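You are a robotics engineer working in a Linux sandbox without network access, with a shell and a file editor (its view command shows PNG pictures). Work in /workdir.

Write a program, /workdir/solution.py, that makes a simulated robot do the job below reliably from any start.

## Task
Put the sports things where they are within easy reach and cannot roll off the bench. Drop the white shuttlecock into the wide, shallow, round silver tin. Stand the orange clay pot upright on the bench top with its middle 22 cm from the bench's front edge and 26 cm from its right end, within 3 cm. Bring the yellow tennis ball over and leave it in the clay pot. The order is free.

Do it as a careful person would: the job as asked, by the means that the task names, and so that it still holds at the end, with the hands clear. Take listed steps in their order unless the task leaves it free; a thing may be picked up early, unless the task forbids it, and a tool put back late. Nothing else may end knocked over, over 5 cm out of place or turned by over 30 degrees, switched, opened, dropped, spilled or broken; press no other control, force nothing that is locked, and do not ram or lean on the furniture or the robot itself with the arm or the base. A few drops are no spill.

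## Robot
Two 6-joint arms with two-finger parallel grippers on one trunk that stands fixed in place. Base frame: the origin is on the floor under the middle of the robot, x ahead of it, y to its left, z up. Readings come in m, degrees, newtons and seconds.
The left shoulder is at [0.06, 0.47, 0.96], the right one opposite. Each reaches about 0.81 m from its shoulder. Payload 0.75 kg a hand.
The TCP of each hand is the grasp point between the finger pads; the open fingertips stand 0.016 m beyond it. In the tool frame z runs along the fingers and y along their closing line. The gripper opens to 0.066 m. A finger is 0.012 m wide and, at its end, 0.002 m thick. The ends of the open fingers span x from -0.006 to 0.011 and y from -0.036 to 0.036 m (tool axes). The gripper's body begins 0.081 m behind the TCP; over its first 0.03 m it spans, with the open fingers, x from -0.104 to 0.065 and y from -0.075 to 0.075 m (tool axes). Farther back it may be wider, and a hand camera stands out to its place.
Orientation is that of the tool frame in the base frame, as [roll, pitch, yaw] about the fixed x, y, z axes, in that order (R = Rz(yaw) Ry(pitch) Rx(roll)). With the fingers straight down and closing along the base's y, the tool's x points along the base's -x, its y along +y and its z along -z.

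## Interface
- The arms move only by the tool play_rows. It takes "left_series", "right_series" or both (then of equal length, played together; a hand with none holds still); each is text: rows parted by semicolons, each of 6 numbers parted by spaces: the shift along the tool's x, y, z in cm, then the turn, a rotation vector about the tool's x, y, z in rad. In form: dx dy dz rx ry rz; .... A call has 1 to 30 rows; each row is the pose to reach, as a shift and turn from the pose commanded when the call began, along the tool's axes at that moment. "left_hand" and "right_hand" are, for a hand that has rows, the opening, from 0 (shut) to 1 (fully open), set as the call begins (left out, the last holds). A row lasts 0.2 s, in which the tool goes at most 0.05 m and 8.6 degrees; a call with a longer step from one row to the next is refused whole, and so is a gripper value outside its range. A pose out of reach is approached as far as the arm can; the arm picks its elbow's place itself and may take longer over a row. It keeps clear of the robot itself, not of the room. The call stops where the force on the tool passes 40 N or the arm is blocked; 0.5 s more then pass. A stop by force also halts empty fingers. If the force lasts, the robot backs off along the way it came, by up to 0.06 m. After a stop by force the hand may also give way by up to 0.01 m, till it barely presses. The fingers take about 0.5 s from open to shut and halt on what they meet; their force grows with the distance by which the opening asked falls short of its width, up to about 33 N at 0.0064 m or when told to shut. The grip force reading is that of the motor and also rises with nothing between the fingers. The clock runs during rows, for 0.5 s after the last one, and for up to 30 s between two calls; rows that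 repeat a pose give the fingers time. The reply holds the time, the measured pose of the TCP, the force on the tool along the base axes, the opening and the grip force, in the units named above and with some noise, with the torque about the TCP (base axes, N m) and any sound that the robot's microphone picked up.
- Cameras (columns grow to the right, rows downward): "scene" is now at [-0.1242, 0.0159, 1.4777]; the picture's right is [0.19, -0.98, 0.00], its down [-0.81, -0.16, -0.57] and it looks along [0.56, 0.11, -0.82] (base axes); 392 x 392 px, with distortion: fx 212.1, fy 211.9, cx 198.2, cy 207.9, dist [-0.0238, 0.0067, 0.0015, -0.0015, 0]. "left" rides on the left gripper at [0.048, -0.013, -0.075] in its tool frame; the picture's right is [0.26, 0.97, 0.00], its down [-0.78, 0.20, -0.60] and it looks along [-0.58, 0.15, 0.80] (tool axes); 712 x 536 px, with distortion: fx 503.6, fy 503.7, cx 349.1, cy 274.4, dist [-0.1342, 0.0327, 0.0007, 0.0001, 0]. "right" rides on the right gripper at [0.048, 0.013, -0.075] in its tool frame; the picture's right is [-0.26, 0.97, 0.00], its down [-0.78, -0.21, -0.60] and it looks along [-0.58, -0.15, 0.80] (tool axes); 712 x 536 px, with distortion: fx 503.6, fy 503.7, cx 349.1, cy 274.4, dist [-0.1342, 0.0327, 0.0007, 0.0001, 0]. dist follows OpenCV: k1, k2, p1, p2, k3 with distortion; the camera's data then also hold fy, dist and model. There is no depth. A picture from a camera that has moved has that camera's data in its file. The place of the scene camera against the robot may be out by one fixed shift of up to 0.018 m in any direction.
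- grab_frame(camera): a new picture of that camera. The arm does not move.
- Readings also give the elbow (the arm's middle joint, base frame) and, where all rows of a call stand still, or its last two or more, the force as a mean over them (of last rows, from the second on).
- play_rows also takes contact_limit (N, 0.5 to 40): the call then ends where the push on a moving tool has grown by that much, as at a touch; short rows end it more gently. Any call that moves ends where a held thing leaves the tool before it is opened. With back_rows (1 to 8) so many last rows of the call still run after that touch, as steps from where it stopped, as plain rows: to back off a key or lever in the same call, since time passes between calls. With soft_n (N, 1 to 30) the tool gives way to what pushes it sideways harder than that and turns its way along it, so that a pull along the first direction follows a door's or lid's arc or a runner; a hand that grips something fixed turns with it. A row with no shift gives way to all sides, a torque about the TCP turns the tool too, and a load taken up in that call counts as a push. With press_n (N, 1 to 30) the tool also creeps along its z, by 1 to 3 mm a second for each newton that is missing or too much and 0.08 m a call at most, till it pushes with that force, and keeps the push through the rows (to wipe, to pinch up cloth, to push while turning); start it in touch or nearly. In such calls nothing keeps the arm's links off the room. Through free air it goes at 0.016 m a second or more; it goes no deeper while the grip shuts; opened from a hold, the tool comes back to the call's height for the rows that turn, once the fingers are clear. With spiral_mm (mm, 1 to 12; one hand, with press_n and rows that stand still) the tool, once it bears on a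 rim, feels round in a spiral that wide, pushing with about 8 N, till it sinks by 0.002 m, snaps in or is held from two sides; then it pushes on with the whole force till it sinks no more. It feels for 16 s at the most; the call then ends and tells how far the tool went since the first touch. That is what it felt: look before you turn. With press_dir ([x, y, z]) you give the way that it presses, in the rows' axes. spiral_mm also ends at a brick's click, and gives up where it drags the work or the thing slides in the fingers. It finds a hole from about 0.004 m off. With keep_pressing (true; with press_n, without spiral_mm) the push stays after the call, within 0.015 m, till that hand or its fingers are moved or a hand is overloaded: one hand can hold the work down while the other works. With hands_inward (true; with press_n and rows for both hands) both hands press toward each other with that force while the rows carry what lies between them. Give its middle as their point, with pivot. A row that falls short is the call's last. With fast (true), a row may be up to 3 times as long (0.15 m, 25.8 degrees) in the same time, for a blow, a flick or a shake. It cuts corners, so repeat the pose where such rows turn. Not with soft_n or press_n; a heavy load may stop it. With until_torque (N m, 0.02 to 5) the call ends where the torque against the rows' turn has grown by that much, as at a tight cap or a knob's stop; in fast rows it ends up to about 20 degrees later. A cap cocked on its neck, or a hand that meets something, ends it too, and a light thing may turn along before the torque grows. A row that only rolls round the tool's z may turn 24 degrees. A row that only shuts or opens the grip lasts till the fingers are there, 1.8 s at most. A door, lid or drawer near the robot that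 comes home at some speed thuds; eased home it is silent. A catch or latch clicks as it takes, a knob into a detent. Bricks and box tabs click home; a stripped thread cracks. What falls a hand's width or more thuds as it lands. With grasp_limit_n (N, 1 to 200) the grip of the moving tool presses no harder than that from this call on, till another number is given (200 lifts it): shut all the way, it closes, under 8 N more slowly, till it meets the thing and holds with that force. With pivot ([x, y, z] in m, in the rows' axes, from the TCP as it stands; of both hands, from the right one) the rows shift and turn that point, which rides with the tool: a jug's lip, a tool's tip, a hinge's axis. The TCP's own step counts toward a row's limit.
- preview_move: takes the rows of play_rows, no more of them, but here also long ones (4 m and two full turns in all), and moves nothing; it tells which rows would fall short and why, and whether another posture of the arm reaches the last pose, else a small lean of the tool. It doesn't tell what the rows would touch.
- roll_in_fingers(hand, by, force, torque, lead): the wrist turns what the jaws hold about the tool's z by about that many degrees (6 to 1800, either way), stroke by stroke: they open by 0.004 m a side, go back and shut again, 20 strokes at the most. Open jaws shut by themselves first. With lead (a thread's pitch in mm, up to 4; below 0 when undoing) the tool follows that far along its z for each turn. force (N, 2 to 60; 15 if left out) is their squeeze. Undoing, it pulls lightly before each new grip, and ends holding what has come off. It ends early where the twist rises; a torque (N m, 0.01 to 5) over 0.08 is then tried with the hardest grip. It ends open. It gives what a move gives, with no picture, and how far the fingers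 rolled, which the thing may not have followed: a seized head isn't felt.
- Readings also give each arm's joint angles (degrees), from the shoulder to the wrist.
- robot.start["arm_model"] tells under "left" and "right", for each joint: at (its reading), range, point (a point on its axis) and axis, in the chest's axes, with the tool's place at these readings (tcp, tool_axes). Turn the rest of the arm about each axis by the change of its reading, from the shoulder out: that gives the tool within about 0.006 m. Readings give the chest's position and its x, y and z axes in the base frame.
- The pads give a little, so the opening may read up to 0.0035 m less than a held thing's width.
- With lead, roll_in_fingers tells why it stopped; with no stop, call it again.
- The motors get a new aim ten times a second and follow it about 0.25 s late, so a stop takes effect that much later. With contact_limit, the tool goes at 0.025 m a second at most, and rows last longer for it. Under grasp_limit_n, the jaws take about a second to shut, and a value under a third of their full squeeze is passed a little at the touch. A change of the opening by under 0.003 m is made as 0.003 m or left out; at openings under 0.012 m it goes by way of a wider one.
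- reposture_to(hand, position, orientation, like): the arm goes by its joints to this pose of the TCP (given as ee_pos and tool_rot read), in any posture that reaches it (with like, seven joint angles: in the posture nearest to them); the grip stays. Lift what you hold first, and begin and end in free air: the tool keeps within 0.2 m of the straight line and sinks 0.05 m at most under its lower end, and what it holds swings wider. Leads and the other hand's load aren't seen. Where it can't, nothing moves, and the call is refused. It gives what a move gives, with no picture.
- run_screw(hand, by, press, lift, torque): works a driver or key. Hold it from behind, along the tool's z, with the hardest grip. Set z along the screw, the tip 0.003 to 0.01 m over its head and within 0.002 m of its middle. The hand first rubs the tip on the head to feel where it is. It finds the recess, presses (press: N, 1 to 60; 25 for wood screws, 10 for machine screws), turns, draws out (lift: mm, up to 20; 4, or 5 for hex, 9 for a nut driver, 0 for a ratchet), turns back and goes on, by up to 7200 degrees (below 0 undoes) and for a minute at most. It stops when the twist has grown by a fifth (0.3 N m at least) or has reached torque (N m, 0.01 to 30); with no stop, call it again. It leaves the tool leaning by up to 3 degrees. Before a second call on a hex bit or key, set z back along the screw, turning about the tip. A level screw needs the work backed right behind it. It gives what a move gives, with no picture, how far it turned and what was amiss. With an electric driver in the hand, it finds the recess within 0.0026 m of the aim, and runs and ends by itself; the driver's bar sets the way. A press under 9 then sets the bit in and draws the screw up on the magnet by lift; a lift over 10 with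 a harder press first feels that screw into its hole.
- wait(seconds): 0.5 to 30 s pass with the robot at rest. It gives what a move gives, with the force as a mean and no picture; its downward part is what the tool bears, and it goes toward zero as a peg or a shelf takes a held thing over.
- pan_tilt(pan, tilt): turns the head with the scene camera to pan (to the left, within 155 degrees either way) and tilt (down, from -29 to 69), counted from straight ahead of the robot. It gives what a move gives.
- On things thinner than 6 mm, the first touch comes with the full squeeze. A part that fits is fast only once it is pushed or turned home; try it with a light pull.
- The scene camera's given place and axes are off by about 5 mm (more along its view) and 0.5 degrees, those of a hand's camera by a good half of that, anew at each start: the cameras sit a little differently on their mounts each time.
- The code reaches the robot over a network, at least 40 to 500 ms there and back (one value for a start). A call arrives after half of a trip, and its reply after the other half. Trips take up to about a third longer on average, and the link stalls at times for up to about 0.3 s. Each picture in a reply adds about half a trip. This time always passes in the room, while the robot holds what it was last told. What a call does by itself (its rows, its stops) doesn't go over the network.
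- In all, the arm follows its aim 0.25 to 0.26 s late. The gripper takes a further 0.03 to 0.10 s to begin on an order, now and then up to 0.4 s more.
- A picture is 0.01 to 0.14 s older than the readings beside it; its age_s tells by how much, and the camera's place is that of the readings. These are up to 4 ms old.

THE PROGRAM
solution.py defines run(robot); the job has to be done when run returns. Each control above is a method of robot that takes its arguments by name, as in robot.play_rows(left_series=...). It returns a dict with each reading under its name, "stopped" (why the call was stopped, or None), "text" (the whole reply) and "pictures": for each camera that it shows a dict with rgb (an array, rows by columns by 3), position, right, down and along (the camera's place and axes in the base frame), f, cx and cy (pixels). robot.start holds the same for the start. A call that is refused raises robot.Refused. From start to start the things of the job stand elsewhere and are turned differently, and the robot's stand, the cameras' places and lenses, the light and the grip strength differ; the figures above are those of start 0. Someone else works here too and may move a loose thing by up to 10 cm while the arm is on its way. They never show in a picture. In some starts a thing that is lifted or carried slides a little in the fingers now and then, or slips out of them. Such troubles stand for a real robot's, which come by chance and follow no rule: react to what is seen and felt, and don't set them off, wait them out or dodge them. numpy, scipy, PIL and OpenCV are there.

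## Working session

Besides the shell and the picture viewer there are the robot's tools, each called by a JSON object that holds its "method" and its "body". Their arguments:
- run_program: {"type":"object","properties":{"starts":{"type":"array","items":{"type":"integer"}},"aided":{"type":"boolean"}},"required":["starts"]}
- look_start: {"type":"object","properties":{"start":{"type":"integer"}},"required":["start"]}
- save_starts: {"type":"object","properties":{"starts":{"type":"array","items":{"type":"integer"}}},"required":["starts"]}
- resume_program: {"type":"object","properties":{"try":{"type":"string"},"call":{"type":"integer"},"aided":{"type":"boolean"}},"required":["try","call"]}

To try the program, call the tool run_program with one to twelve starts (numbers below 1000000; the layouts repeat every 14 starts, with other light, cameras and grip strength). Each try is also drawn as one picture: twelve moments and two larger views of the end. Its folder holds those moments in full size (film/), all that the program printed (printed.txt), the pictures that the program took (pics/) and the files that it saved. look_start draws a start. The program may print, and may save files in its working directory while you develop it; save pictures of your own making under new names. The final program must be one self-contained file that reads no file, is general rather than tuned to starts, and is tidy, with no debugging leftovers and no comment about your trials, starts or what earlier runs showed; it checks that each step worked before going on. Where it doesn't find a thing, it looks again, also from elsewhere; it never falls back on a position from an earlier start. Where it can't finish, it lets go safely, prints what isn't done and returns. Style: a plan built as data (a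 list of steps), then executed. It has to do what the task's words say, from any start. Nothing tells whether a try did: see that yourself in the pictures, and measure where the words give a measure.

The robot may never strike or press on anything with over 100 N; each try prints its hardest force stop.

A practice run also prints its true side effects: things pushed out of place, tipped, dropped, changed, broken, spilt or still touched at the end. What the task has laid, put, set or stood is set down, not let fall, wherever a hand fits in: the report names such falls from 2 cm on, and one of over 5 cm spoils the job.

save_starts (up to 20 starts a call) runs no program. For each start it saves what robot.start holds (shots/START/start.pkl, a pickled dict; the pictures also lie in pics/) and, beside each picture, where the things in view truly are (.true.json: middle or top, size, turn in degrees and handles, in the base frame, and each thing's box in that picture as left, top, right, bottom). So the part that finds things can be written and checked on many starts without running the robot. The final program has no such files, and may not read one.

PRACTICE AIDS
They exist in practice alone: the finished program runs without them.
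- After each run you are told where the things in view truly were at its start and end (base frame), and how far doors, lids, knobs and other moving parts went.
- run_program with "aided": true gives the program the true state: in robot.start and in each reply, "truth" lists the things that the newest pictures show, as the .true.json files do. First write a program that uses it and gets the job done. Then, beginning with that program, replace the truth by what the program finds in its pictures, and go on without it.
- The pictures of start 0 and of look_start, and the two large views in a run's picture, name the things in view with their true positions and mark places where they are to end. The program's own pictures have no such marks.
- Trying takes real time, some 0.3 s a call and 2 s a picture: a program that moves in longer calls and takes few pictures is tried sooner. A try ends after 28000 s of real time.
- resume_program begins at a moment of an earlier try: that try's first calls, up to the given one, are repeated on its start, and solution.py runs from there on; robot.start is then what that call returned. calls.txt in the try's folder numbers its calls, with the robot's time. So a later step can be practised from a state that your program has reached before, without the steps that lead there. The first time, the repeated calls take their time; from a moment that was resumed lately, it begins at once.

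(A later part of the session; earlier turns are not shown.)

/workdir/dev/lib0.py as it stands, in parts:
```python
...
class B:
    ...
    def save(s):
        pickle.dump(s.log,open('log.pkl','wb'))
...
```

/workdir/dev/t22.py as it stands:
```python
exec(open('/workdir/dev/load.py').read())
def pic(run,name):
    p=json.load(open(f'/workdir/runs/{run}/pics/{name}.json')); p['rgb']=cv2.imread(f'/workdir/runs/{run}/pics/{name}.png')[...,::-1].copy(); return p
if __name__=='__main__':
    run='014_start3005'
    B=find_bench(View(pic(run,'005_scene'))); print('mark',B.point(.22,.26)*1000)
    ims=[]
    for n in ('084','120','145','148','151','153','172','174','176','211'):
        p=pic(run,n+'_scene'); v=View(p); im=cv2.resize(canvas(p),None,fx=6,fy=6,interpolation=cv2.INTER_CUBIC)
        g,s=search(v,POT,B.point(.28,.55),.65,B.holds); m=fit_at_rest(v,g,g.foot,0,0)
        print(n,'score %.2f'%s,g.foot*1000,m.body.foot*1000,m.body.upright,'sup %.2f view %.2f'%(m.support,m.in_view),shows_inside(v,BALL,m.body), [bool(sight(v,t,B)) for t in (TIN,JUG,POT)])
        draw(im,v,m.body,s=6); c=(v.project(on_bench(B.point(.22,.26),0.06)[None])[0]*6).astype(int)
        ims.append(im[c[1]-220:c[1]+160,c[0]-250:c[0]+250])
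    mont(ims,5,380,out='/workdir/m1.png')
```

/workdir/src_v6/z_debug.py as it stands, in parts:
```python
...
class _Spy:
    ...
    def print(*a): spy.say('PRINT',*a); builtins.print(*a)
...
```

View /workdir/runs/023_start5007/film.png

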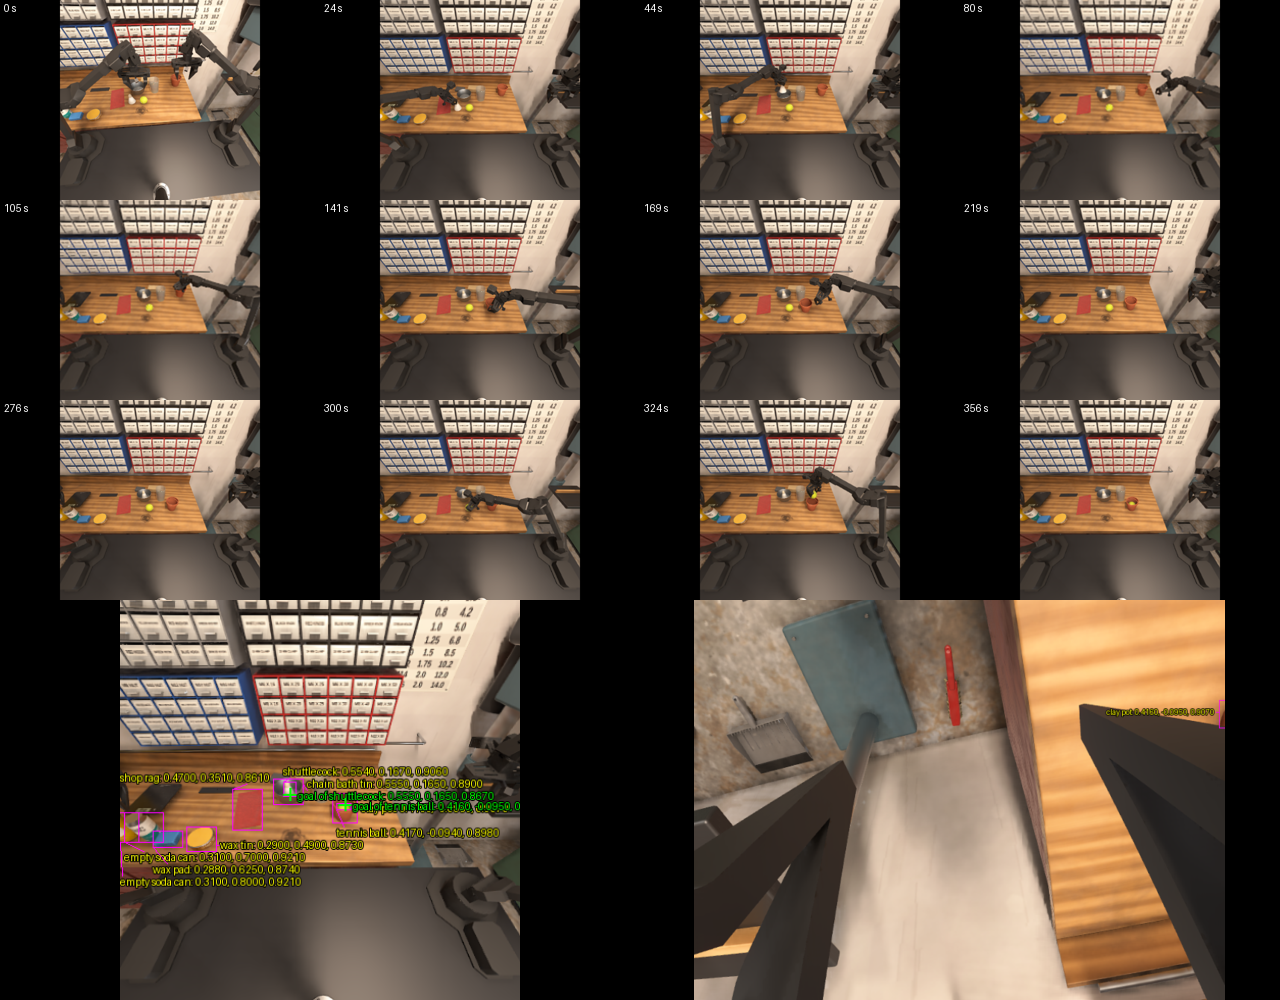

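{"method": "run_program", "body": {"starts": [5012,5013,5014,5015,5016,5017,5018,5019,5020,5021,5022,5023]}}

```text
start 5012: the program ran to its end; ended at 233 s after 122 calls; force stops 0; side effects: none; picture: runs/024_start5012/film.png
truly, at the start (base frame, m): shuttlecock middle [0.287, 0.352, 0.902], turned -88.0 degrees; chain bath tin middle [0.461, 0.232, 0.89], turned -81.0 degrees; clay pot middle [0.567, -0.125, 0.907], turned -60.0 degrees; parts bench top top [0.43, 0.4, 0.86], turned -90.0 degrees; tennis ball middle [0.374, 0.1, 0.893], turned 85.0 degrees; oil measuring jug middle [0.54, 0.062, 0.925], turned -90.0 degrees; shop rag middle [0.47, 0.401, 0.861], its own corners [[0.339, 0.435, 0.861], [0.34, 0.433, 0.863], [0.575, 0.48, 0.863], [0.575, 0.482, 0.861]], 52% lying open; angles drawer middle [0.416, 0.03, 0.723], slid to 0.0 (shut 0.0, open 0.408)
truly, at the end (base frame, m): shuttlecock middle [0.468, 0.229, 0.906], turned -93.0 degrees; chain bath tin middle [0.461, 0.232, 0.89], turned -80.0 degrees; clay pot middle [0.407, -0.04, 0.907], turned -54.0 degrees; parts bench top top [0.43, 0.4, 0.86], turned -90.0 degrees; tennis ball middle [0.408, -0.038, 0.898], turned 107.0 degrees; wax tin middle [0.29, 0.54, 0.873], turned -90.0 degrees; wax pad middle [0.288, 0.675, 0.874]; empty soda can middle [0.31, 0.75, 0.921], turned -90.0 degrees; shop rag middle [0.47, 0.401, 0.861], its own corners [[0.339, 0.435, 0.861], [0.34, 0.433, 0.863], [0.575, 0.48, 0.863], [0.575, 0.482, 0.861]], 52% lying open
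truly, parts that move: angles drawer slides from 0 (shut) to 408 (open) mm: 0 at the start, 0 to 0 on the way, 0 at the end; knobs drawer slides from 0 (shut) to 408 (open) mm: 0 at the start, 0 to 0 on the way, 0 at the end; M12 x 16 drawer slides from 0 (shut) to 115 (open) mm: 0 at the start, 0 to 0 on the way, 0 at the end; M10 x 16 drawer slides from 0 (shut) to 115 (open) mm: 0 at the start, 0 to 0 on the way, 0 at the end; 32 mm bearing drawer slides from 0 (shut) to 115 (open) mm: 0 at the start, 0 to 0 on the way, 0 at the end; M12 x 20 drawer slides from 0 (shut) to 115 (open) mm: 0 at the start, 0 to 0 on the way, 0 at the end; M10 x 20 drawer slides from 0 (shut) to 115 (open) mm: 0 at the start, 0 to 0 on the way, 0 at the end; M12 x 25 drawer slides from 0 (shut) to 115 (open) mm: 0 at the start, 0 to 0 on the way, 0 at the end
All done.

start 5013: the program ran to its end; ended at 295 s after 167 calls; force stops 0; side effects: none; picture: runs/024_start5013/film.png
truly, at the start (base frame, m): shuttlecock middle [0.303, 0.165, 0.902], turned -111.0 degrees; chain bath tin middle [0.523, 0.162, 0.89], turned 124.0 degrees; clay pot middle [0.56, -0.148, 0.907], turned 0.0 degrees; parts bench top top [0.43, 0.35, 0.86], turned -90.0 degrees; tennis ball middle [0.303, -0.002, 0.893], turned -6.0 degrees; oil measuring jug middle [0.523, -0.02, 0.925], turned -90.0 degrees; shop rag middle [0.47, 0.351, 0.861], its own corners [[0.339, 0.385, 0.861], [0.34, 0.383, 0.863], [0.575, 0.43, 0.863], [0.575, 0.432, 0.861]], 52% lying open
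truly, at the end (base frame, m): shuttlecock middle [0.526, 0.16, 0.906], turned -94.0 degrees; chain bath tin middle [0.523, 0.162, 0.89], turned 124.0 degrees; clay pot middle [0.411, -0.09, 0.907], turned 20.0 degrees; parts bench top top [0.43, 0.35, 0.86], turned -90.0 degrees; tennis ball middle [0.412, -0.089, 0.898], turned 39.0 degrees; empty soda can middle [0.31, 0.7, 0.921], turned -90.0 degrees; wax pad middle [0.288, 0.625, 0.874]; wax tin middle [0.29, 0.49, 0.873], turned -90.0 degrees; empty soda can middle [0.31, 0.8, 0.921], turned -90.0 degrees; shop rag middle [0.47, 0.351, 0.861], its own corners [[0.339, 0.385, 0.861], [0.34, 0.383, 0.863], [0.575, 0.43, 0.863], [0.575, 0.432, 0.861]], 52% lying open
truly, parts that move: angles drawer slides from 0 (shut) to 408 (open) mm: 0 at the start, 0 to 0 on the way, 0 at the end; M12 x 16 drawer slides from 0 (shut) to 115 (open) mm: 0 at the start, 0 to 0 on the way, 0 at the end; M12 x 20 drawer slides from 0 (shut) to 115 (open) mm: 0 at the start, 0 to 0 on the way, 0 at the end; M10 x 16 drawer slides from 0 (shut) to 115 (open) mm: 0 at the start, 0 to 0 on the way, 0 at the end; M10 x 20 drawer slides from 0 (shut) to 115 (open) mm: 0 at the start, 0 to 0 on the way, 0 at the end; M12 x 25 drawer slides from 0 (shut) to 115 (open) mm: 0 at the start, 0 to 0 on the way, 0 at the end; M10 x 25 drawer slides from 0 (shut) to 115 (open) mm: 0 at the start, 0 to 0 on the way, 0 at the end; M8 x 20 drawer slides from 0 (shut) to 115 (open) mm: 0 at the start, 0 to 0 on the way, 0 at the end
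Setback: the clay pot slipped out of the fingers
Setback: the clay pot slipped out of the fingers
All done.

start 5014: the program ran to its end; ended at 182 s after 115 calls; force stops 0; side effects: none; picture: runs/024_start5014/film.png
truly, at the start (base frame, m): shuttlecock middle [0.421, 0.158, 0.902], turned -71.0 degrees; chain bath tin middle [0.549, 0.13, 0.89], turned 88.0 degrees; clay pot middle [0.553, -0.257, 0.907], turned 172.0 degrees; parts bench top top [0.43, 0.3, 0.86], turned -90.0 degrees; tennis ball middle [0.341, 0.056, 0.893], turned -94.0 degrees; oil measuring jug middle [0.54, -0.049, 0.925], turned -90.0 degrees; shop rag middle [0.47, 0.301, 0.861], its own corners [[0.339, 0.335, 0.861], [0.34, 0.333, 0.863], [0.575, 0.38, 0.863], [0.575, 0.382, 0.861]], 52% lying open; angles drawer middle [0.416, -0.07, 0.723], slid to 0.0 (shut 0.0, open 0.408)
truly, at the end (base frame, m): shuttlecock middle [0.55, 0.127, 0.906], turned -66.0 degrees; chain bath tin middle [0.549, 0.13, 0.89], turned 88.0 degrees; clay pot middle [0.415, -0.141, 0.907], turned -174.0 degrees; parts bench top top [0.43, 0.3, 0.86], turned -90.0 degrees; tennis ball middle [0.414, -0.142, 0.898], turned -116.0 degrees; empty soda can middle [0.31, 0.65, 0.921], turned -90.0 degrees; wax pad middle [0.288, 0.575, 0.874]; wax tin middle [0.29, 0.44, 0.873], turned -90.0 degrees
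truly, parts that move: angles drawer slides from 0 (shut) to 408 (open) mm: 0 at the start, 0 to 0 on the way, 0 at the end; knobs drawer slides from 0 (shut) to 408 (open) mm: 0 at the start, 0 to 0 on the way, 0 at the end; M12 x 16 drawer slides from 0 (shut) to 115 (open) mm: 0 at the start, 0 to 0 on the way, 0 at the end; 32 mm bearing drawer slides from 0 (shut) to 115 (open) mm: 0 at the start, 0 to 0 on the way, 0 at the end; M10 x 16 drawer slides from 0 (shut) to 115 (open) mm: 0 at the start, 0 to 0 on the way, 0 at the end; M12 x 20 drawer slides from 0 (shut) to 115 (open) mm: 0 at the start, 0 to 0 on the way, 0 at the end; M10 x 20 drawer slides from 0 (shut) to 115 (open) mm: 0 at the start, 0 to 0 on the way, 0 at the end; M12 x 25 drawer slides from 0 (shut) to 115 (open) mm: 0 at the start, 0 to 0 on the way, 0 at the end
All done.

start 5015: the program ran to its end; ended at 247 s after 144 calls; force stops 0; side effects: none; picture: runs/024_start5015/film.png
truly, at the start (base frame, m): shuttlecock middle [0.317, 0.15, 0.902], turned 18.0 degrees; chain bath tin middle [0.537, 0.112, 0.89], turned -119.0 degrees; clay pot middle [0.491, -0.316, 0.907], turned -93.0 degrees; parts bench top top [0.43, 0.3, 0.86], turned -90.0 degrees; tennis ball middle [0.374, 0.007, 0.893], turned 20.0 degrees; oil measuring jug middle [0.54, -0.042, 0.925], turned -90.0 degrees; shop rag middle [0.47, 0.301, 0.861], its own corners [[0.339, 0.335, 0.861], [0.34, 0.333, 0.863], [0.575, 0.38, 0.863], [0.575, 0.382, 0.861]], 52% lying open; angles drawer middle [0.416, -0.07, 0.723], slid to 0.0 (shut 0.0, open 0.408)
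truly, at the end (base frame, m): shuttlecock middle [0.541, 0.109, 0.906], turned 29.0 degrees; chain bath tin middle [0.537, 0.112, 0.89], turned -119.0 degrees; clay pot middle [0.416, -0.132, 0.907], turned -81.0 degrees; parts bench top top [0.43, 0.3, 0.86], turned -90.0 degrees; tennis ball middle [0.416, -0.131, 0.898], turned 46.0 degrees; empty soda can middle [0.31, 0.65, 0.921], turned -90.0 degrees; wax pad middle [0.288, 0.575, 0.874]; wax tin middle [0.29, 0.44, 0.873], turned -90.0 degrees; empty soda can middle [0.31, 0.75, 0.921], turned -90.0 degrees
truly, parts that move: angles drawer slides from 0 (shut) to 408 (open) mm: 0 at the start, 0 to 0 on the way, 0 at the end; M12 x 16 drawer slides from 0 (shut) to 115 (open) mm: 0 at the start, 0 to 0 on the way, 0 at the end; M12 x 20 drawer slides from 0 (shut) to 115 (open) mm: 0 at the start, 0 to 0 on the way, 0 at the end; M10 x 16 drawer slides from 0 (shut) to 115 (open) mm: 0 at the start, 0 to 0 on the way, 0 at the end; M10 x 20 drawer slides from 0 (shut) to 115 (open) mm: 0 at the start, 0 to 0 on the way, 0 at the end; M12 x 25 drawer slides from 0 (shut) to 115 (open) mm: 0 at the start, 0 to 0 on the way, 0 at the end; 32 mm bearing drawer slides from 0 (shut) to 115 (open) mm: 0 at the start, 0 to 0 on the way, 0 at the end; M10 x 25 drawer slides from 0 (shut) to 115 (open) mm: 0 at the start, 0 to 0 on the way, 0 at the end
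Setback: the clay pot has been moved
All done.

start 5016: the program ran to its end; ended at 182 s after 113 calls; force stops 0; side effects: none; picture: runs/024_start5016/film.png
truly, at the start (base frame, m): shuttlecock middle [0.377, 0.187, 0.902], turned 56.0 degrees; chain bath tin middle [0.519, 0.241, 0.89], turned 175.0 degrees; clay pot middle [0.533, -0.141, 0.907], turned -77.0 degrees; parts bench top top [0.43, 0.4, 0.86], turned -90.0 degrees; tennis ball middle [0.348, 0.079, 0.893], turned 89.0 degrees; oil measuring jug middle [0.57, 0.03, 0.925], turned -90.0 degrees; shop rag middle [0.47, 0.401, 0.861], its own corners [[0.339, 0.435, 0.861], [0.34, 0.433, 0.863], [0.575, 0.48, 0.863], [0.575, 0.482, 0.861]], 52% lying open
truly, at the end (base frame, m): shuttlecock middle [0.528, 0.237, 0.906], turned 66.0 degrees; chain bath tin middle [0.519, 0.241, 0.89], turned 175.0 degrees; clay pot middle [0.404, -0.045, 0.907], turned -57.0 degrees; parts bench top top [0.43, 0.4, 0.86], turned -90.0 degrees; tennis ball middle [0.404, -0.047, 0.898], turned 106.0 degrees; wax tin middle [0.29, 0.54, 0.873], turned -90.0 degrees; wax pad middle [0.288, 0.675, 0.874]; empty soda can middle [0.31, 0.75, 0.921], turned -90.0 degrees; empty soda can middle [0.31, 0.85, 0.921], turned -90.0 degrees; drill press chuck guard middle [0.395, -0.757, 1.208], turned to 0.0 degrees (shut 0.0, open 100.0); shop rag middle [0.47, 0.401, 0.861], its own corners [[0.339, 0.435, 0.861], [0.34, 0.433, 0.863], [0.575, 0.48, 0.863], [0.575, 0.482, 0.861]], 52% lying open; drill press chuck middle [0.46, -0.75, 1.135], turned to 0.0 degrees (shut 0.0, open 360.0)
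truly, parts that move: drill press chuck turns from 0 (shut) to 360 (open) degrees: 0 at the start, 0 to 0 on the way, 0 at the end; angles drawer slides from 0 (shut) to 408 (open) mm: 0 at the start, 0 to 0 on the way, 0 at the end; M12 x 16 drawer slides from 0 (shut) to 115 (open) mm: 0 at the start, 0 to 0 on the way, 0 at the end; M12 x 20 drawer slides from 0 (shut) to 115 (open) mm: 0 at the start, 0 to 0 on the way, 0 at the end; M10 x 20 drawer slides from 0 (shut) to 115 (open) mm: 0 at the start, 0 to 0 on the way, 0 at the end; M10 x 16 drawer slides from 0 (shut) to 115 (open) mm: 0 at the start, 0 to 0 on the way, 0 at the end; M12 x 25 drawer slides from 0 (shut) to 115 (open) mm: 0 at the start, 0 to 0 on the way, 0 at the end; M10 x 25 drawer slides from 0 (shut) to 115 (open) mm: 0 at the start, 0 to 0 on the way, 0 at the end
All done.

start 5017: the program ran to its end; ended at 193 s after 113 calls; force stops 0; side effects: none; picture: runs/024_start5017/film.png
truly, at the start (base frame, m): shuttlecock middle [0.385, 0.114, 0.902], turned 49.0 degrees; chain bath tin middle [0.52, 0.127, 0.89], turned -90.0 degrees; clay pot middle [0.599, -0.262, 0.907], turned -78.0 degrees; parts bench top top [0.43, 0.3, 0.86], turned -90.0 degrees; tennis ball middle [0.39, 0.002, 0.893], turned -24.0 degrees; oil measuring jug middle [0.54, -0.033, 0.925], turned -90.0 degrees; shop rag middle [0.47, 0.301, 0.861], its own corners [[0.339, 0.335, 0.861], [0.34, 0.333, 0.863], [0.575, 0.38, 0.863], [0.575, 0.382, 0.861]], 52% lying open
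truly, at the end (base frame, m): shuttlecock middle [0.525, 0.124, 0.906], turned 60.0 degrees; chain bath tin middle [0.52, 0.127, 0.89], turned -90.0 degrees; clay pot middle [0.409, -0.14, 0.907], turned -57.0 degrees; parts bench top top [0.43, 0.3, 0.86], turned -90.0 degrees; tennis ball middle [0.408, -0.14, 0.898], turned 18.0 degrees; empty soda can middle [0.31, 0.65, 0.921], turned -90.0 degrees; wax pad middle [0.288, 0.575, 0.874]; wax tin middle [0.29, 0.44, 0.873], turned -90.0 degrees; empty soda can middle [0.31, 0.75, 0.921], turned -90.0 degrees
truly, parts that move: angles drawer slides from 0 (shut) to 408 (open) mm: 0 at the start, 0 to 0 on the way, 0 at the end; M12 x 16 drawer slides from 0 (shut) to 115 (open) mm: 0 at the start, 0 to 0 on the way, 0 at the end; M12 x 20 drawer slides from 0 (shut) to 115 (open) mm: 0 at the start, 0 to 0 on the way, 0 at the end; M10 x 16 drawer slides from 0 (shut) to 115 (open) mm: 0 at the start, 0 to 0 on the way, 0 at the end; M10 x 20 drawer slides from 0 (shut) to 115 (open) mm: 0 at the start, 0 to 0 on the way, 0 at the end; M12 x 25 drawer slides from 0 (shut) to 115 (open) mm: 0 at the start, 0 to 0 on the way, 0 at the end; 32 mm bearing drawer slides from 0 (shut) to 115 (open) mm: 0 at the start, 0 to 0 on the way, 0 at the end; M8 x 16 drawer slides from 0 (shut) to 115 (open) mm: 0 at the start, 0 to 0 on the way, 0 at the end
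All done.

start 5018: the program ran to its end; ended at 174 s after 114 calls; force stops 0; side effects: none; picture: runs/024_start5018/film.png
truly, at the start (base frame, m): shuttlecock middle [0.32, 0.081, 0.902], turned 114.0 degrees; chain bath tin middle [0.547, 0.177, 0.89], turned -179.0 degrees; clay pot middle [0.459, -0.175, 0.907], turned -125.0 degrees; parts bench top top [0.43, 0.35, 0.86], turned -90.0 degrees; tennis ball middle [0.44, 0.029, 0.893], turned -85.0 degrees; oil measuring jug middle [0.54, 0.016, 0.925], turned -90.0 degrees; shop rag middle [0.47, 0.351, 0.861], its own corners [[0.339, 0.385, 0.861], [0.34, 0.383, 0.863], [0.575, 0.43, 0.863], [0.575, 0.432, 0.861]], 52% lying open
truly, at the end (base frame, m): shuttlecock middle [0.552, 0.177, 0.906], turned 138.0 degrees; chain bath tin middle [0.547, 0.177, 0.89], turned -179.0 degrees; clay pot middle [0.411, -0.089, 0.907], turned -119.0 degrees; parts bench top top [0.43, 0.35, 0.86], turned -90.0 degrees; tennis ball middle [0.41, -0.09, 0.898], turned -31.0 degrees; empty soda can middle [0.31, 0.7, 0.921], turned -90.0 degrees; wax tin middle [0.29, 0.49, 0.873], turned -90.0 degrees; wax pad middle [0.288, 0.625, 0.874]; shop rag middle [0.47, 0.351, 0.861], its own corners [[0.339, 0.385, 0.861], [0.34, 0.383, 0.863], [0.575, 0.43, 0.863], [0.575, 0.432, 0.861]], 52% lying open
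truly, parts that move: angles drawer slides from 0 (shut) to 408 (open) mm: 0 at the start, 0 to 0 on the way, 0 at the end; M12 x 20 drawer slides from 0 (shut) to 115 (open) mm: 0 at the start, 0 to 0 on the way, 0 at the end; M12 x 25 drawer slides from 0 (shut) to 115 (open) mm: 0 at the start, 0 to 0 on the way, 0 at the end; M12 x 16 drawer slides from 0 (shut) to 115 (open) mm: 0 at the start, 0 to 0 on the way, 0 at the end; M10 x 20 drawer slides from 0 (shut) to 115 (open) mm: 0 at the start, 0 to 0 on the way, 0 at the end; M10 x 25 drawer slides from 0 (shut) to 115 (open) mm: 0 at the start, 0 to 0 on the way, 0 at the end; M10 x 16 drawer slides from 0 (shut) to 115 (open) mm: 0 at the start, 0 to 0 on the way, 0 at the end; M8 x 20 drawer slides from 0 (shut) to 115 (open) mm: 0 at the start, 0 to 0 on the way, 0 at the end
All done.

start 5019: the program ran to its end; ended at 180 s after 116 calls; force stops 0; side effects: none; picture: runs/024_start5019/film.png
truly, at the start (base frame, m): shuttlecock middle [0.34, 0.142, 0.902], turned -101.0 degrees; chain bath tin middle [0.505, 0.12, 0.89], turned 29.0 degrees; clay pot middle [0.519, -0.211, 0.907], turned -81.0 degrees; parts bench top top [0.43, 0.3, 0.86], turned -90.0 degrees; tennis ball middle [0.355, -0.022, 0.893], turned -1.0 degrees; oil measuring jug middle [0.54, -0.049, 0.925], turned -90.0 degrees; shop rag middle [0.47, 0.301, 0.861], its own corners [[0.339, 0.335, 0.861], [0.34, 0.333, 0.863], [0.575, 0.38, 0.863], [0.575, 0.382, 0.861]], 52% lying open
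truly, at the end (base frame, m): shuttlecock middle [0.514, 0.137, 0.906], turned -47.0 degrees; chain bath tin middle [0.505, 0.12, 0.89], turned 29.0 degrees; clay pot middle [0.425, -0.135, 0.907], turned -60.0 degrees; parts bench top top [0.43, 0.3, 0.86], turned -90.0 degrees; tennis ball middle [0.425, -0.135, 0.898], turned 45.0 degrees; empty soda can middle [0.31, 0.65, 0.921], turned -90.0 degrees; wax pad middle [0.288, 0.575, 0.874]; wax tin middle [0.29, 0.44, 0.873], turned -90.0 degrees; empty soda can middle [0.31, 0.75, 0.921], turned -90.0 degrees
truly, parts that move: angles drawer slides from 0 (shut) to 408 (open) mm: 0 at the start, 0 to 0 on the way, 0 at the end; M12 x 16 drawer slides from 0 (shut) to 115 (open) mm: 0 at the start, 0 to 0 on the way, 0 at the end; M12 x 20 drawer slides from 0 (shut) to 115 (open) mm: 0 at the start, 0 to 0 on the way, 0 at the end; M10 x 16 drawer slides from 0 (shut) to 115 (open) mm: 0 at the start, 0 to 0 on the way, 0 at the end; M10 x 20 drawer slides from 0 (shut) to 115 (open) mm: 0 at the start, 0 to 0 on the way, 0 at the end; M12 x 25 drawer slides from 0 (shut) to 115 (open) mm: 0 at the start, 0 to 0 on the way, 0 at the end; 32 mm bearing drawer slides from 0 (shut) to 115 (open) mm: 0 at the start, 0 to 0 on the way, 0 at the end; M10 x 25 drawer slides from 0 (shut) to 115 (open) mm: 0 at the start, 0 to 0 on the way, 0 at the end
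Setback: the shuttlecock slipped out of the fingers
All done.

start 5020: the program ran to its end; ended at 219 s after 124 calls; force stops 0; side effects: none; picture: runs/024_start5020/film.png
truly, at the start (base frame, m): shuttlecock middle [0.26, 0.186, 0.902], turned 55.0 degrees; chain bath tin middle [0.543, 0.17, 0.89], turned 96.0 degrees; clay pot middle [0.46, -0.238, 0.907], turned 91.0 degrees; parts bench top top [0.43, 0.35, 0.86], turned -90.0 degrees; tennis ball middle [0.411, 0.147, 0.893], turned 85.0 degrees; oil measuring jug middle [0.519, -0.02, 0.925], turned -90.0 degrees; shop rag middle [0.47, 0.351, 0.861], its own corners [[0.339, 0.385, 0.861], [0.34, 0.383, 0.863], [0.575, 0.43, 0.863], [0.575, 0.432, 0.861]], 52% lying open
truly, at the end (base frame, m): shuttlecock middle [0.544, 0.169, 0.906], turned 77.0 degrees; chain bath tin middle [0.543, 0.17, 0.89], turned 96.0 degrees; clay pot middle [0.417, -0.085, 0.907], turned 119.0 degrees; parts bench top top [0.43, 0.35, 0.86], turned -90.0 degrees; tennis ball middle [0.418, -0.084, 0.898], turned 63.0 degrees; empty soda can middle [0.31, 0.7, 0.921], turned -90.0 degrees; wax pad middle [0.288, 0.625, 0.874]; wax tin middle [0.29, 0.49, 0.873], turned -90.0 degrees; empty soda can middle [0.31, 0.8, 0.921], turned -90.0 degrees; shop rag middle [0.47, 0.351, 0.861], its own corners [[0.339, 0.385, 0.861], [0.34, 0.383, 0.863], [0.575, 0.43, 0.863], [0.575, 0.432, 0.861]], 52% lying open
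truly, parts that move: drill press chuck guard turns from 0 (shut) to 100 (open) degrees: 0 at the start, 0 to 0 on the way, 0 at the end; angles drawer slides from 0 (shut) to 408 (open) mm: 0 at the start, 0 to 0 on the way, 0 at the end; M12 x 16 drawer slides from 0 (shut) to 115 (open) mm: 0 at the start, 0 to 0 on the way, 0 at the end; M12 x 20 drawer slides from 0 (shut) to 115 (open) mm: 0 at the start, 0 to 0 on the way, 0 at the end; M10 x 16 drawer slides from 0 (shut) to 115 (open) mm: 0 at the start, 0 to 0 on the way, 0 at the end; M10 x 20 drawer slides from 0 (shut) to 115 (open) mm: 0 at the start, 0 to 0 on the way, 0 at the end; M12 x 25 drawer slides from 0 (shut) to 115 (open) mm: 0 at the start, 0 to 0 on the way, 0 at the end; 32 mm bearing drawer slides from 0 (shut) to 115 (open) mm: 0 at the start, 0 to 0 on the way, 0 at the end
Setback: the clay pot is not where the hand came to take it
All done.

start 5021: the program ran to its end; ended at 210 s after 126 calls; force stops 0; side effects: none; picture: runs/024_start5021/film.png
truly, at the start (base frame, m): shuttlecock middle [0.417, 0.211, 0.902], turned 47.0 degrees; chain bath tin middle [0.555, 0.165, 0.89], turned -3.0 degrees; clay pot middle [0.615, -0.215, 0.907], turned -49.0 degrees; parts bench top top [0.43, 0.35, 0.86], turned -90.0 degrees; tennis ball middle [0.395, 0.102, 0.893], turned 1.0 degrees; oil measuring jug middle [0.54, 0.003, 0.925], turned -90.0 degrees; shop rag middle [0.47, 0.351, 0.861], its own corners [[0.339, 0.385, 0.861], [0.34, 0.383, 0.863], [0.575, 0.43, 0.863], [0.575, 0.432, 0.861]], 52% lying open
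truly, at the end (base frame, m): shuttlecock middle [0.559, 0.167, 0.906], turned 53.0 degrees; chain bath tin middle [0.555, 0.165, 0.89], turned -3.0 degrees; clay pot middle [0.415, -0.09, 0.907], turned -27.0 degrees; parts bench top top [0.43, 0.35, 0.86], turned -90.0 degrees; tennis ball middle [0.416, -0.091, 0.898], turned -12.0 degrees; empty soda can middle [0.31, 0.7, 0.921], turned -90.0 degrees; wax pad middle [0.288, 0.625, 0.874]; wax tin middle [0.29, 0.49, 0.873], turned -90.0 degrees; shop rag middle [0.47, 0.351, 0.861], its own corners [[0.339, 0.385, 0.861], [0.34, 0.383, 0.863], [0.575, 0.43, 0.863], [0.575, 0.432, 0.861]], 52% lying open
truly, parts that move: drill press chuck guard turns from 0 (shut) to 100 (open) degrees: 0 at the start, 0 to 0 on the way, 0 at the end; angles drawer slides from 0 (shut) to 408 (open) mm: 0 at the start, 0 to 0 on the way, 0 at the end; M12 x 16 drawer slides from 0 (shut) to 115 (open) mm: 0 at the start, 0 to 0 on the way, 0 at the end; 32 mm bearing drawer slides from 0 (shut) to 115 (open) mm: 0 at the start, 0 to 0 on the way, 0 at the end; M10 x 16 drawer slides from 0 (shut) to 115 (open) mm: 0 at the start, 0 to 0 on the way, 0 at the end; M12 x 20 drawer slides from 0 (shut) to 115 (open) mm: 0 at the start, 0 to 0 on the way, 0 at the end; M10 x 20 drawer slides from 0 (shut) to 115 (open) mm: 0 at the start, 0 to 0 on the way, 0 at the end; M12 x 25 drawer slides from 0 (shut) to 115 (open) mm: 0 at the start, 0 to 0 on the way, 0 at the end
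All done.

start 5022: the program ran to its end; ended at 219 s after 136 calls; force stops 0; side effects: none; picture: runs/024_start5022/film.png
truly, at the start (base frame, m): shuttlecock middle [0.296, 0.258, 0.902], turned -150.0 degrees; chain bath tin middle [0.549, 0.19, 0.89], turned -90.0 degrees; clay pot middle [0.618, -0.191, 0.907], turned 166.0 degrees; parts bench top top [0.43, 0.4, 0.86], turned -90.0 degrees; tennis ball middle [0.358, 0.117, 0.893], turned 141.0 degrees; oil measuring jug middle [0.569, 0.03, 0.925], turned -90.0 degrees
truly, at the end (base frame, m): shuttlecock middle [0.558, 0.194, 0.906], turned -139.0 degrees; chain bath tin middle [0.549, 0.19, 0.89], turned -90.0 degrees; clay pot middle [0.4, -0.038, 0.907], turned -153.0 degrees; parts bench top top [0.43, 0.4, 0.86], turned -90.0 degrees; tennis ball middle [0.4, -0.038, 0.898], turned 155.0 degrees; wax tin middle [0.29, 0.54, 0.873], turned -90.0 degrees; wax pad middle [0.288, 0.675, 0.874]; empty soda can middle [0.31, 0.75, 0.921], turned -90.0 degrees; empty soda can middle [0.31, 0.85, 0.921], turned -90.0 degrees; drill press chuck guard middle [0.395, -0.757, 1.208], turned to 0.0 degrees (shut 0.0, open 100.0); shop rag middle [0.47, 0.401, 0.861], its own corners [[0.339, 0.435, 0.861], [0.34, 0.433, 0.863], [0.575, 0.48, 0.863], [0.575, 0.482, 0.861]], 52% lying open; drill press chuck middle [0.46, -0.75, 1.135], turned to 0.0 degrees (shut 0.0, open 360.0)
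truly, parts that move: drill press chuck guard turns from 0 (shut) to 100 (open) degrees: 0 at the start, 0 to 0 on the way, 0 at the end; drill press chuck turns from 0 (shut) to 360 (open) degrees: 0 at the start, 0 to 0 on the way, 0 at the end; angles drawer slides from 0 (shut) to 408 (open) mm: 0 at the start, 0 to 0 on the way, 0 at the end; M12 x 16 drawer slides from 0 (shut) to 115 (open) mm: 0 at the start, 0 to 0 on the way, 0 at the end; M12 x 20 drawer slides from 0 (shut) to 115 (open) mm: 0 at the start, 0 to 0 on the way, 0 at the end; M10 x 16 drawer slides from 0 (shut) to 115 (open) mm: 0 at the start, 0 to 0 on the way, 0 at the end; M10 x 20 drawer slides from 0 (shut) to 115 (open) mm: 0 at the start, 0 to 0 on the way, 0 at the end; M12 x 25 drawer slides from 0 (shut) to 115 (open) mm: 0 at the start, 0 to 0 on the way, 0 at the end
Setback: the clay pot is not where the hand came to take it
All done.

start 5023: the program ran to its end; ended at 282 s after 133 calls; force stops 0; side effects: none; picture: runs/024_start5023/film.png
truly, at the start (base frame, m): shuttlecock middle [0.393, 0.105, 0.902], turned 148.0 degrees; chain bath tin middle [0.52, 0.116, 0.89], turned -90.0 degrees; clay pot middle [0.617, -0.253, 0.907], turned -50.0 degrees; parts bench top top [0.43, 0.3, 0.86], turned -90.0 degrees; tennis ball middle [0.422, -0.007, 0.893], turned -91.0 degrees; oil measuring jug middle [0.54, -0.044, 0.925], turned -90.0 degrees; shop rag middle [0.47, 0.301, 0.861], its own corners [[0.339, 0.335, 0.861], [0.34, 0.333, 0.863], [0.575, 0.38, 0.863], [0.575, 0.382, 0.861]], 52% lying open; wax tin middle [0.29, 0.44, 0.873], turned -90.0 degrees; angles drawer middle [0.416, -0.07, 0.723], slid to 0.0 (shut 0.0, open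 0.408)
truly, at the end (base frame, m): shuttlecock middle [0.521, 0.115, 0.906], turned 169.0 degrees; chain bath tin middle [0.52, 0.116, 0.89], turned -90.0 degrees; clay pot middle [0.408, -0.142, 0.907], turned -31.0 degrees; parts bench top top [0.43, 0.3, 0.86], turned -90.0 degrees; tennis ball middle [0.409, -0.141, 0.898], turned -41.0 degrees; empty soda can middle [0.31, 0.65, 0.921], turned -90.0 degrees; wax pad middle [0.288, 0.575, 0.874]; wax tin middle [0.29, 0.44, 0.873], turned -90.0 degrees; empty soda can middle [0.31, 0.75, 0.921], turned -90.0 degrees
truly, parts that move: angles drawer slides from 0 (shut) to 408 (open) mm: 0 at the start, 0 to 0 on the way, 0 at the end; M12 x 16 drawer slides from 0 (shut) to 115 (open) mm: 0 at the start, 0 to 0 on the way, 0 at the end; M12 x 20 drawer slides from 0 (shut) to 115 (open) mm: 0 at the start, 0 to 0 on the way, 0 at the end; M10 x 16 drawer slides from 0 (shut) to 115 (open) mm: 0 at the start, 0 to 0 on the way, 0 at the end; M10 x 20 drawer slides from 0 (shut) to 115 (open) mm: 0 at the start, 0 to 0 on the way, 0 at the end; M12 x 25 drawer slides from 0 (shut) to 115 (open) mm: 0 at the start, 0 to 0 on the way, 0 at the end; M10 x 25 drawer slides from 0 (shut) to 115 (open) mm: 0 at the start, 0 to 0 on the way, 0 at the end; M8 x 16 drawer slides from 0 (shut) to 115 (open) mm: 0 at the start, 0 to 0 on the way, 0 at the end
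Setback: the shuttlecock is not where the hand came to take it
Setback: the clay pot has been moved
All done.
```

```bash
cd /workdir && md5sum solution.py solution_v6_final.py && wc -l solution.py && python3 -c "import ast;ast.parse(open('solution.py').read());print('ok')" && ls && ls dev | head -60 && ls -d */ | head -50
```

```text
2687a2053553fa61bcfd0f0c0b8a35fe  solution.py
2687a2053553fa61bcfd0f0c0b8a35fe  solution_v6_final.py
1082 solution.py
ok
build.sh
dev
hooks
m1.png
m2.png
pics
runs
shots
solution.py
solution_v5_final.py
solution_v6_final.py
src
src_v1
src_v2
src_v3
src_v4
src_v5
src_v6
start0
col.py
ctx.sh
fitshape.py
geo.py
grips.py
lib0.py
load.py
mont.py
show.py
t1.py
t10.py
t11.py
t12.py
t13.py
t14.py
t15.py
t16.py
t17.py
t18.py
t19.py
t2.py
t20.py
t21.py
t22.py
t23.py
t24.py
t25.py
t26.py
t27.py
t28.py
t29.py
t3.py
t30.pkl
t30.py
t31.py
t4.py
t5.py
t6.py
t7.py
t8.py
t9.py
tips.py
tr.sh
vis0.py
dev/
hooks/
pics/
runs/
shots/
src/
src_v1/
src_v2/
src_v3/
src_v4/
src_v5/
src_v6/
start0/
```

```bash
cd /workdir && grep -n "open(\|imread\|imwrite\|pickle\|truth\|np.load\|np.save" solution.py; grep -n "#" solution.py | head -120
```

```text
20:BENCH_SEARCHED = 1.0  # how far from the bench's right end things are looked for
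21:PADS = np.array([0.0033, 0.0, 0.0])  # the middle of the finger pads, in the tool's axes
49:# ---------------------------------------------------------------------------------- the things
142:# -------------------------------------------------------------------------------------- seeing
175:            "white": grey * ramp(light, 0.15, 0.4) * ramp(light - pale, -0.4, -0.25),  # steel's glints are paler
179:        # Each of these drops at the outline of a thing of that colour.
260:    lean: np.ndarray  # that it seems to have
261:    rise: float  # over the guess; a thing of another size seems to float or sink
262:    in_view: float  # the share of its outline that the picture holds
263:    support: float  # the share of that on which an edge was found
363:    # The wood's front face shows as a darker band; the top begins just behind where it gets lighter.
393:# -------------------------------------------------------------------------------------- moving
401:FREE, CARRYING, CREEPING = 0.035, 0.018, 0.006  # the longest step of a row
402:FRICTION, TOUCH = 6.0, 7.0  # newtons that a sinking hand reads in free air, and more when it bears on something
403:BUMP = 0.8  # newton metres; an empty hand that reads more has met something
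479:        self.held = None  # the body between the fingers, in the tool's axes
480:        self.lean = np.zeros(3)  # by how much upright things seem to lean to this hand's camera
481:        self.offsets = []  # of the camera from its given place, one for each picture that told
482:        self.reach = 0.592  # of the wrist; the straighter the arm, the more its friction reads as force
483:        self.level = 0.0  # by how much the bench top seems higher to this hand than it is
597:        # What is carried up rises first, so that it also clears a vessel that has been moved into its way.
605:            blocked = 100 - 50 * max(corner.position[2] for corner in corners)  # if none is clear, go high
610:            legs = round(norm(corner.position - start.position) / 0.06) if self.held else 1  # to keep the height
667:# ------------------------------------------------------------------------------------- the job
687:ATTEMPTS = 7  # for each step
688:HEAD_POSES = [(0, 48), (-18, 54), (30, 45)]  # pan and tilt
693:# The stops on the way into a grip: how far short of it, and how exactly along the tool's axes. The camera
694:# looks again at each. The ball is as wide as the open fingers.
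700:CARRY_GAP = 0.028  # between a carried thing and what it passes over
705:    if body.thing is POT:  # the fingertips stay above the ledge inside, on which the pot would hang askew
757:    return vessel.upright and share > (0.1 if vessel.thing is TIN else 0.03)  # the tin has glints
766:        self.sighted = {}  # the things as the head camera shows them
767:        self.bodies = {}  # the same as the hands find them, or should
768:        self.within = {}  # the vessel that a thing shows in
769:        self.put_in = set()  # the things that a hand has let go in their vessels
770:        self.bias = np.zeros(3)  # from the head camera's places to those of the hands
772:    # -- looking the bench over
816:                # A glint may look like a thing in a vessel, so one that was not put there is looked for outside.
833:    # -- choosing how to do it
888:    # -- taking a thing
956:    # -- leaving it
975:            if not body:  # the hand may hide it from the head
990:        for gap in (0.003, -0.012) if vessel is POT else ():  # the pot leaves the fingers little room
1020:    # -- the steps
```

```bash
cd /workdir && cat dev/t31.py; ls runs | tail -26; for d in runs/023_* runs/024_*; do echo "== $d"; cat $d/printed.txt; done
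```

```text
exec(open('/workdir/dev/t22.py').read().split("if __name__")[0])
for run in sys.argv[1:]:
    names=[f.split('/')[-1][:-4] for f in sorted(glob.glob(f'/workdir/runs/{run}/pics/*scene.png'))][1:]
    B=find_bench(View(pic(run,names[0]))); print(run,'mark',B.point(.22,.26)*1000); last=None
    for n in names:
        v=View(pic(run,n)); S={}
        for t in (TIN,POT,JUG,SHUTTLECOCK,BALL):
            b=sight(v,t,B,0,S.values())
            if b: S[t]=b
        cur={t:S[t].middle[:2]*1000 for t in (POT,SHUTTLECOCK,BALL) if t in S}
        ch={t:p for t,p in cur.items() if last is None or t not in last or norm(p-last[t])>8}
        if ch: print(' ',n,{t.name:(p.round().tolist(),'' if S[t].upright else 'LYING') for t,p in ch.items()})
        last={**(last or {}),**cur}
022_start2110
022_start2111
023_start5000
023_start5001
023_start5002
023_start5003
023_start5004
023_start5005
023_start5006
023_start5007
023_start5008
023_start5009
023_start5010
023_start5011
024_start5012
024_start5013
024_start5014
024_start5015
024_start5016
024_start5017
024_start5018
024_start5019
024_start5020
024_start5021
024_start5022
024_start5023
== runs/023_start5000
All done.
== runs/023_start5001
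Setback: the shuttlecock is not where the hand came to take it
All done.
== runs/023_start5002
All done.
== runs/023_start5003
All done.
== runs/023_start5004
Setback: the clay pot slipped out of the fingers
All done.
== runs/023_start5005
Setback: the shuttlecock slipped out of the fingers
All done.
== runs/023_start5006
Setback: the shuttlecock is not where the hand came to take it
All done.
== runs/023_start5007
Setback: the clay pot has been moved
All done.
== runs/023_start5008
All done.
== runs/023_start5009
All done.
== runs/023_start5010
All done.
== runs/023_start5011
Setback: the shuttlecock is not where the hand came to take it
All done.
== runs/024_start5012
All done.
== runs/024_start5013
Setback: the clay pot slipped out of the fingers
Setback: the clay pot slipped out of the fingers
All done.
== runs/024_start5014
All done.
== runs/024_start5015
Setback: the clay pot has been moved
All done.
== runs/024_start5016
All done.
== runs/024_start5017
All done.
== runs/024_start5018
All done.
== runs/024_start5019
Setback: the shuttlecock slipped out of the fingers
All done.
== runs/024_start5020
Setback: the clay pot is not where the hand came to take it
All done.
== runs/024_start5021
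All done.
== runs/024_start5022
Setback: the clay pot is not where the hand came to take it
All done.
== runs/024_start5023
Setback: the shuttlecock is not where the hand came to take it
Setback: the clay pot has been moved
All done.
```

```bash
cd /workdir && ls runs/024_start5013 runs/024_start5013/film; timeout 500 python3 dev/t31.py 024_start5015 024_start5020 024_start5022 024_start5023 2>&1 | tail -80
```

```text
runs/024_start5013:
calls.txt
film
film.png
pics
printed.txt
solution.py

runs/024_start5013/film:
00_0s.png
01_17s.png
02_49s.png
03_74s.png
04_91s.png
05_109s.png
06_147s.png
07_174s.png
08_204s.png
09_232s.png
10_280s.png
11_295s.png
024_start5015 mark [ 424.8 -135.1]
  005_scene {'clay pot': ([503.0, -315.0], ''), 'shuttlecock': ([331.0, 155.0], ''), 'tennis ball': ([389.0, 10.0], '')}
  052_scene {'shuttlecock': ([755.0, -404.0], 'LYING')}
  084_scene {'clay pot': ([435.0, -135.0], '')}
  087_scene {'clay pot': ([358.0, -166.0], '')}
  119_scene {'clay pot': ([431.0, -132.0], '')}
  149_scene {'tennis ball': ([574.0, -182.0], '')}
024_start5020 mark [417.2 -77.9]
  005_scene {'clay pot': ([468.0, -224.0], ''), 'shuttlecock': ([263.0, 203.0], ''), 'tennis ball': ([419.0, 167.0], '')}
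  058_scene {'clay pot': ([395.0, -283.0], '')}
  093_scene {'clay pot': ([423.0, -68.0], '')}
  127_scene {'tennis ball': ([568.0, -101.0], '')}
024_start5022 mark [415.3 -38.1]
  005_scene {'clay pot': ([634.0, -189.0], ''), 'shuttlecock': ([298.0, 265.0], ''), 'tennis ball': ([365.0, 124.0], '')}
  059_scene {'clay pot': ([660.0, -129.0], '')}
  104_scene {'clay pot': ([407.0, -32.0], '')}
  107_scene {'clay pot': ([456.0, -36.0], 'LYING')}
  112_scene {'shuttlecock': ([557.0, 224.0], 'LYING')}
  115_scene {'shuttlecock': ([697.0, 277.0], 'LYING')}
  118_scene {'clay pot': ([454.0, -33.0], 'LYING')}
  137_scene {'clay pot': ([403.0, -32.0], ''), 'tennis ball': ([540.0, -52.0], '')}
024_start5023 mark [ 416.  -154.8]
  005_scene {'clay pot': ([625.0, -268.0], ''), 'shuttlecock': ([395.0, 91.0], ''), 'tennis ball': ([425.0, -21.0], '')}
  024_scene {'shuttlecock': ([306.0, 66.0], '')}
  050_scene {'shuttlecock': ([685.0, 159.0], 'LYING')}
  104_scene {'clay pot': ([412.0, -158.0], '')}
  139_scene {'tennis ball': ([542.0, -206.0], '')}
```

```bash
cd /workdir && ls runs/024_start5022/pics/*scene.png | xargs -n1 basename | tr '\n' ' '; echo; ls runs/024_start5023/pics/*scene.png | xargs -n1 basename | tr '\n' ' '; echo; cut -c1-170 runs/024_start5023/calls.txt | sed -n 45,110p
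python3 - <<'E'
from PIL import Image, ImageDraw
import glob
def m(run,names,out):
    ims=[]
    for n in names:
        im=Image.open(f'runs/{run}/pics/{n}.png').convert('RGB').resize((588,588),Image.LANCZOS)
        ImageDraw.Draw(im).text((5,5),n,fill=(255,0,0)); ims.append(im)
    W=3; H=(len(ims)+2)//3
    o=Image.new('RGB',(588*W,588*H))
    for i,im in enumerate(ims): o.paste(im,(588*(i%W),588*(i//W)))
    o.save(out)
m('024_start5022',['104_scene','107_scene','112_scene','115_scene','118_scene','137_scene'],'m1.png')
import os
ns=[os.path.basename(f)[:-4] for f in sorted(glob.glob('runs/024_start5023/pics/*scene.png'))]
ns=[n for n in ns if 48<=int(n[:3])<=110]
print(ns)
m('024_start5023',ns[:9],'m2.png')
E
```

```text
000_scene.png 005_scene.png 008_scene.png 011_scene.png 015_scene.png 030_scene.png 050_scene.png 054_scene.png 059_scene.png 065_scene.png 069_scene.png 072_scene.png 104_scene.png 107_scene.png 112_scene.png 115_scene.png 118_scene.png 121_scene.png 137_scene.png 158_scene.png 
000_scene.png 005_scene.png 009_scene.png 012_scene.png 024_scene.png 028_scene.png 031_scene.png 034_scene.png 050_scene.png 070_scene.png 073_scene.png 076_scene.png 079_scene.png 104_scene.png 107_scene.png 109_scene.png 112_scene.png 115_scene.png 119_scene.png 122_scene.png 125_scene.png 139_scene.png 154_scene.png 
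45 98.1 s play_rows
46 99.9 s play_rows
47 101.7 s play_rows
48 103.4 s play_rows
49 106.2 s play_rows
50 109.2 s play_rows
51 111.8 s play_rows
52 114.0 s play_rows
53 117.2 s play_rows
54 122.3 s play_rows
55 122.8 s grab_frame
56 128.3 s play_rows
57 128.8 s grab_frame
58 130.1 s grab_frame
59 134.1 s play_rows
60 134.6 s grab_frame
61 135.7 s grab_frame
62 138.8 s play_rows
63 139.3 s grab_frame
64 140.4 s grab_frame
65 143.2 s play_rows
66 145.8 s play_rows
67 148.3 s play_rows
68 150.1 s play_rows
69 150.6 s grab_frame
70 153.2 s play_rows
71 155.4 s play_rows
72 157.6 s play_rows
73 159.8 s play_rows
74 160.3 s grab_frame
75 162.4 s play_rows
76 164.2 s play_rows
77 166.0 s play_rows
78 167.8 s play_rows
79 170.2 s play_rows
80 173.2 s play_rows
81 175.4 s play_rows
82 177.6 s play_rows
83 180.0 s play_rows
84 183.5 s play_rows
85 183.9 s grab_frame
86 190.7 s play_rows
87 191.1 s grab_frame
88 192.4 s grab_frame
89 198.7 s play_rows
90 199.2 s grab_frame
91 205.9 s play_rows
92 206.4 s grab_frame
93 207.7 s grab_frame
94 212.8 s play_rows
95 213.2 s grab_frame
96 214.5 s grab_frame
97 216.8 s play_rows
98 218.2 s play_rows
99 218.7 s grab_frame
100 219.9 s grab_frame
101 222.3 s play_rows
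102 222.8 s grab_frame
103 224.0 s grab_frame
104 226.1 s play_rows
105 226.6 s grab_frame
106 227.8 s grab_frame
107 230.2 s play_rows
108 232.6 s play_rows
109 235.2 s play_rows
110 237.2 s play_rows
['050_scene', '070_scene', '073_scene', '076_scene', '079_scene', '104_scene', '107_scene', '109_scene']
```

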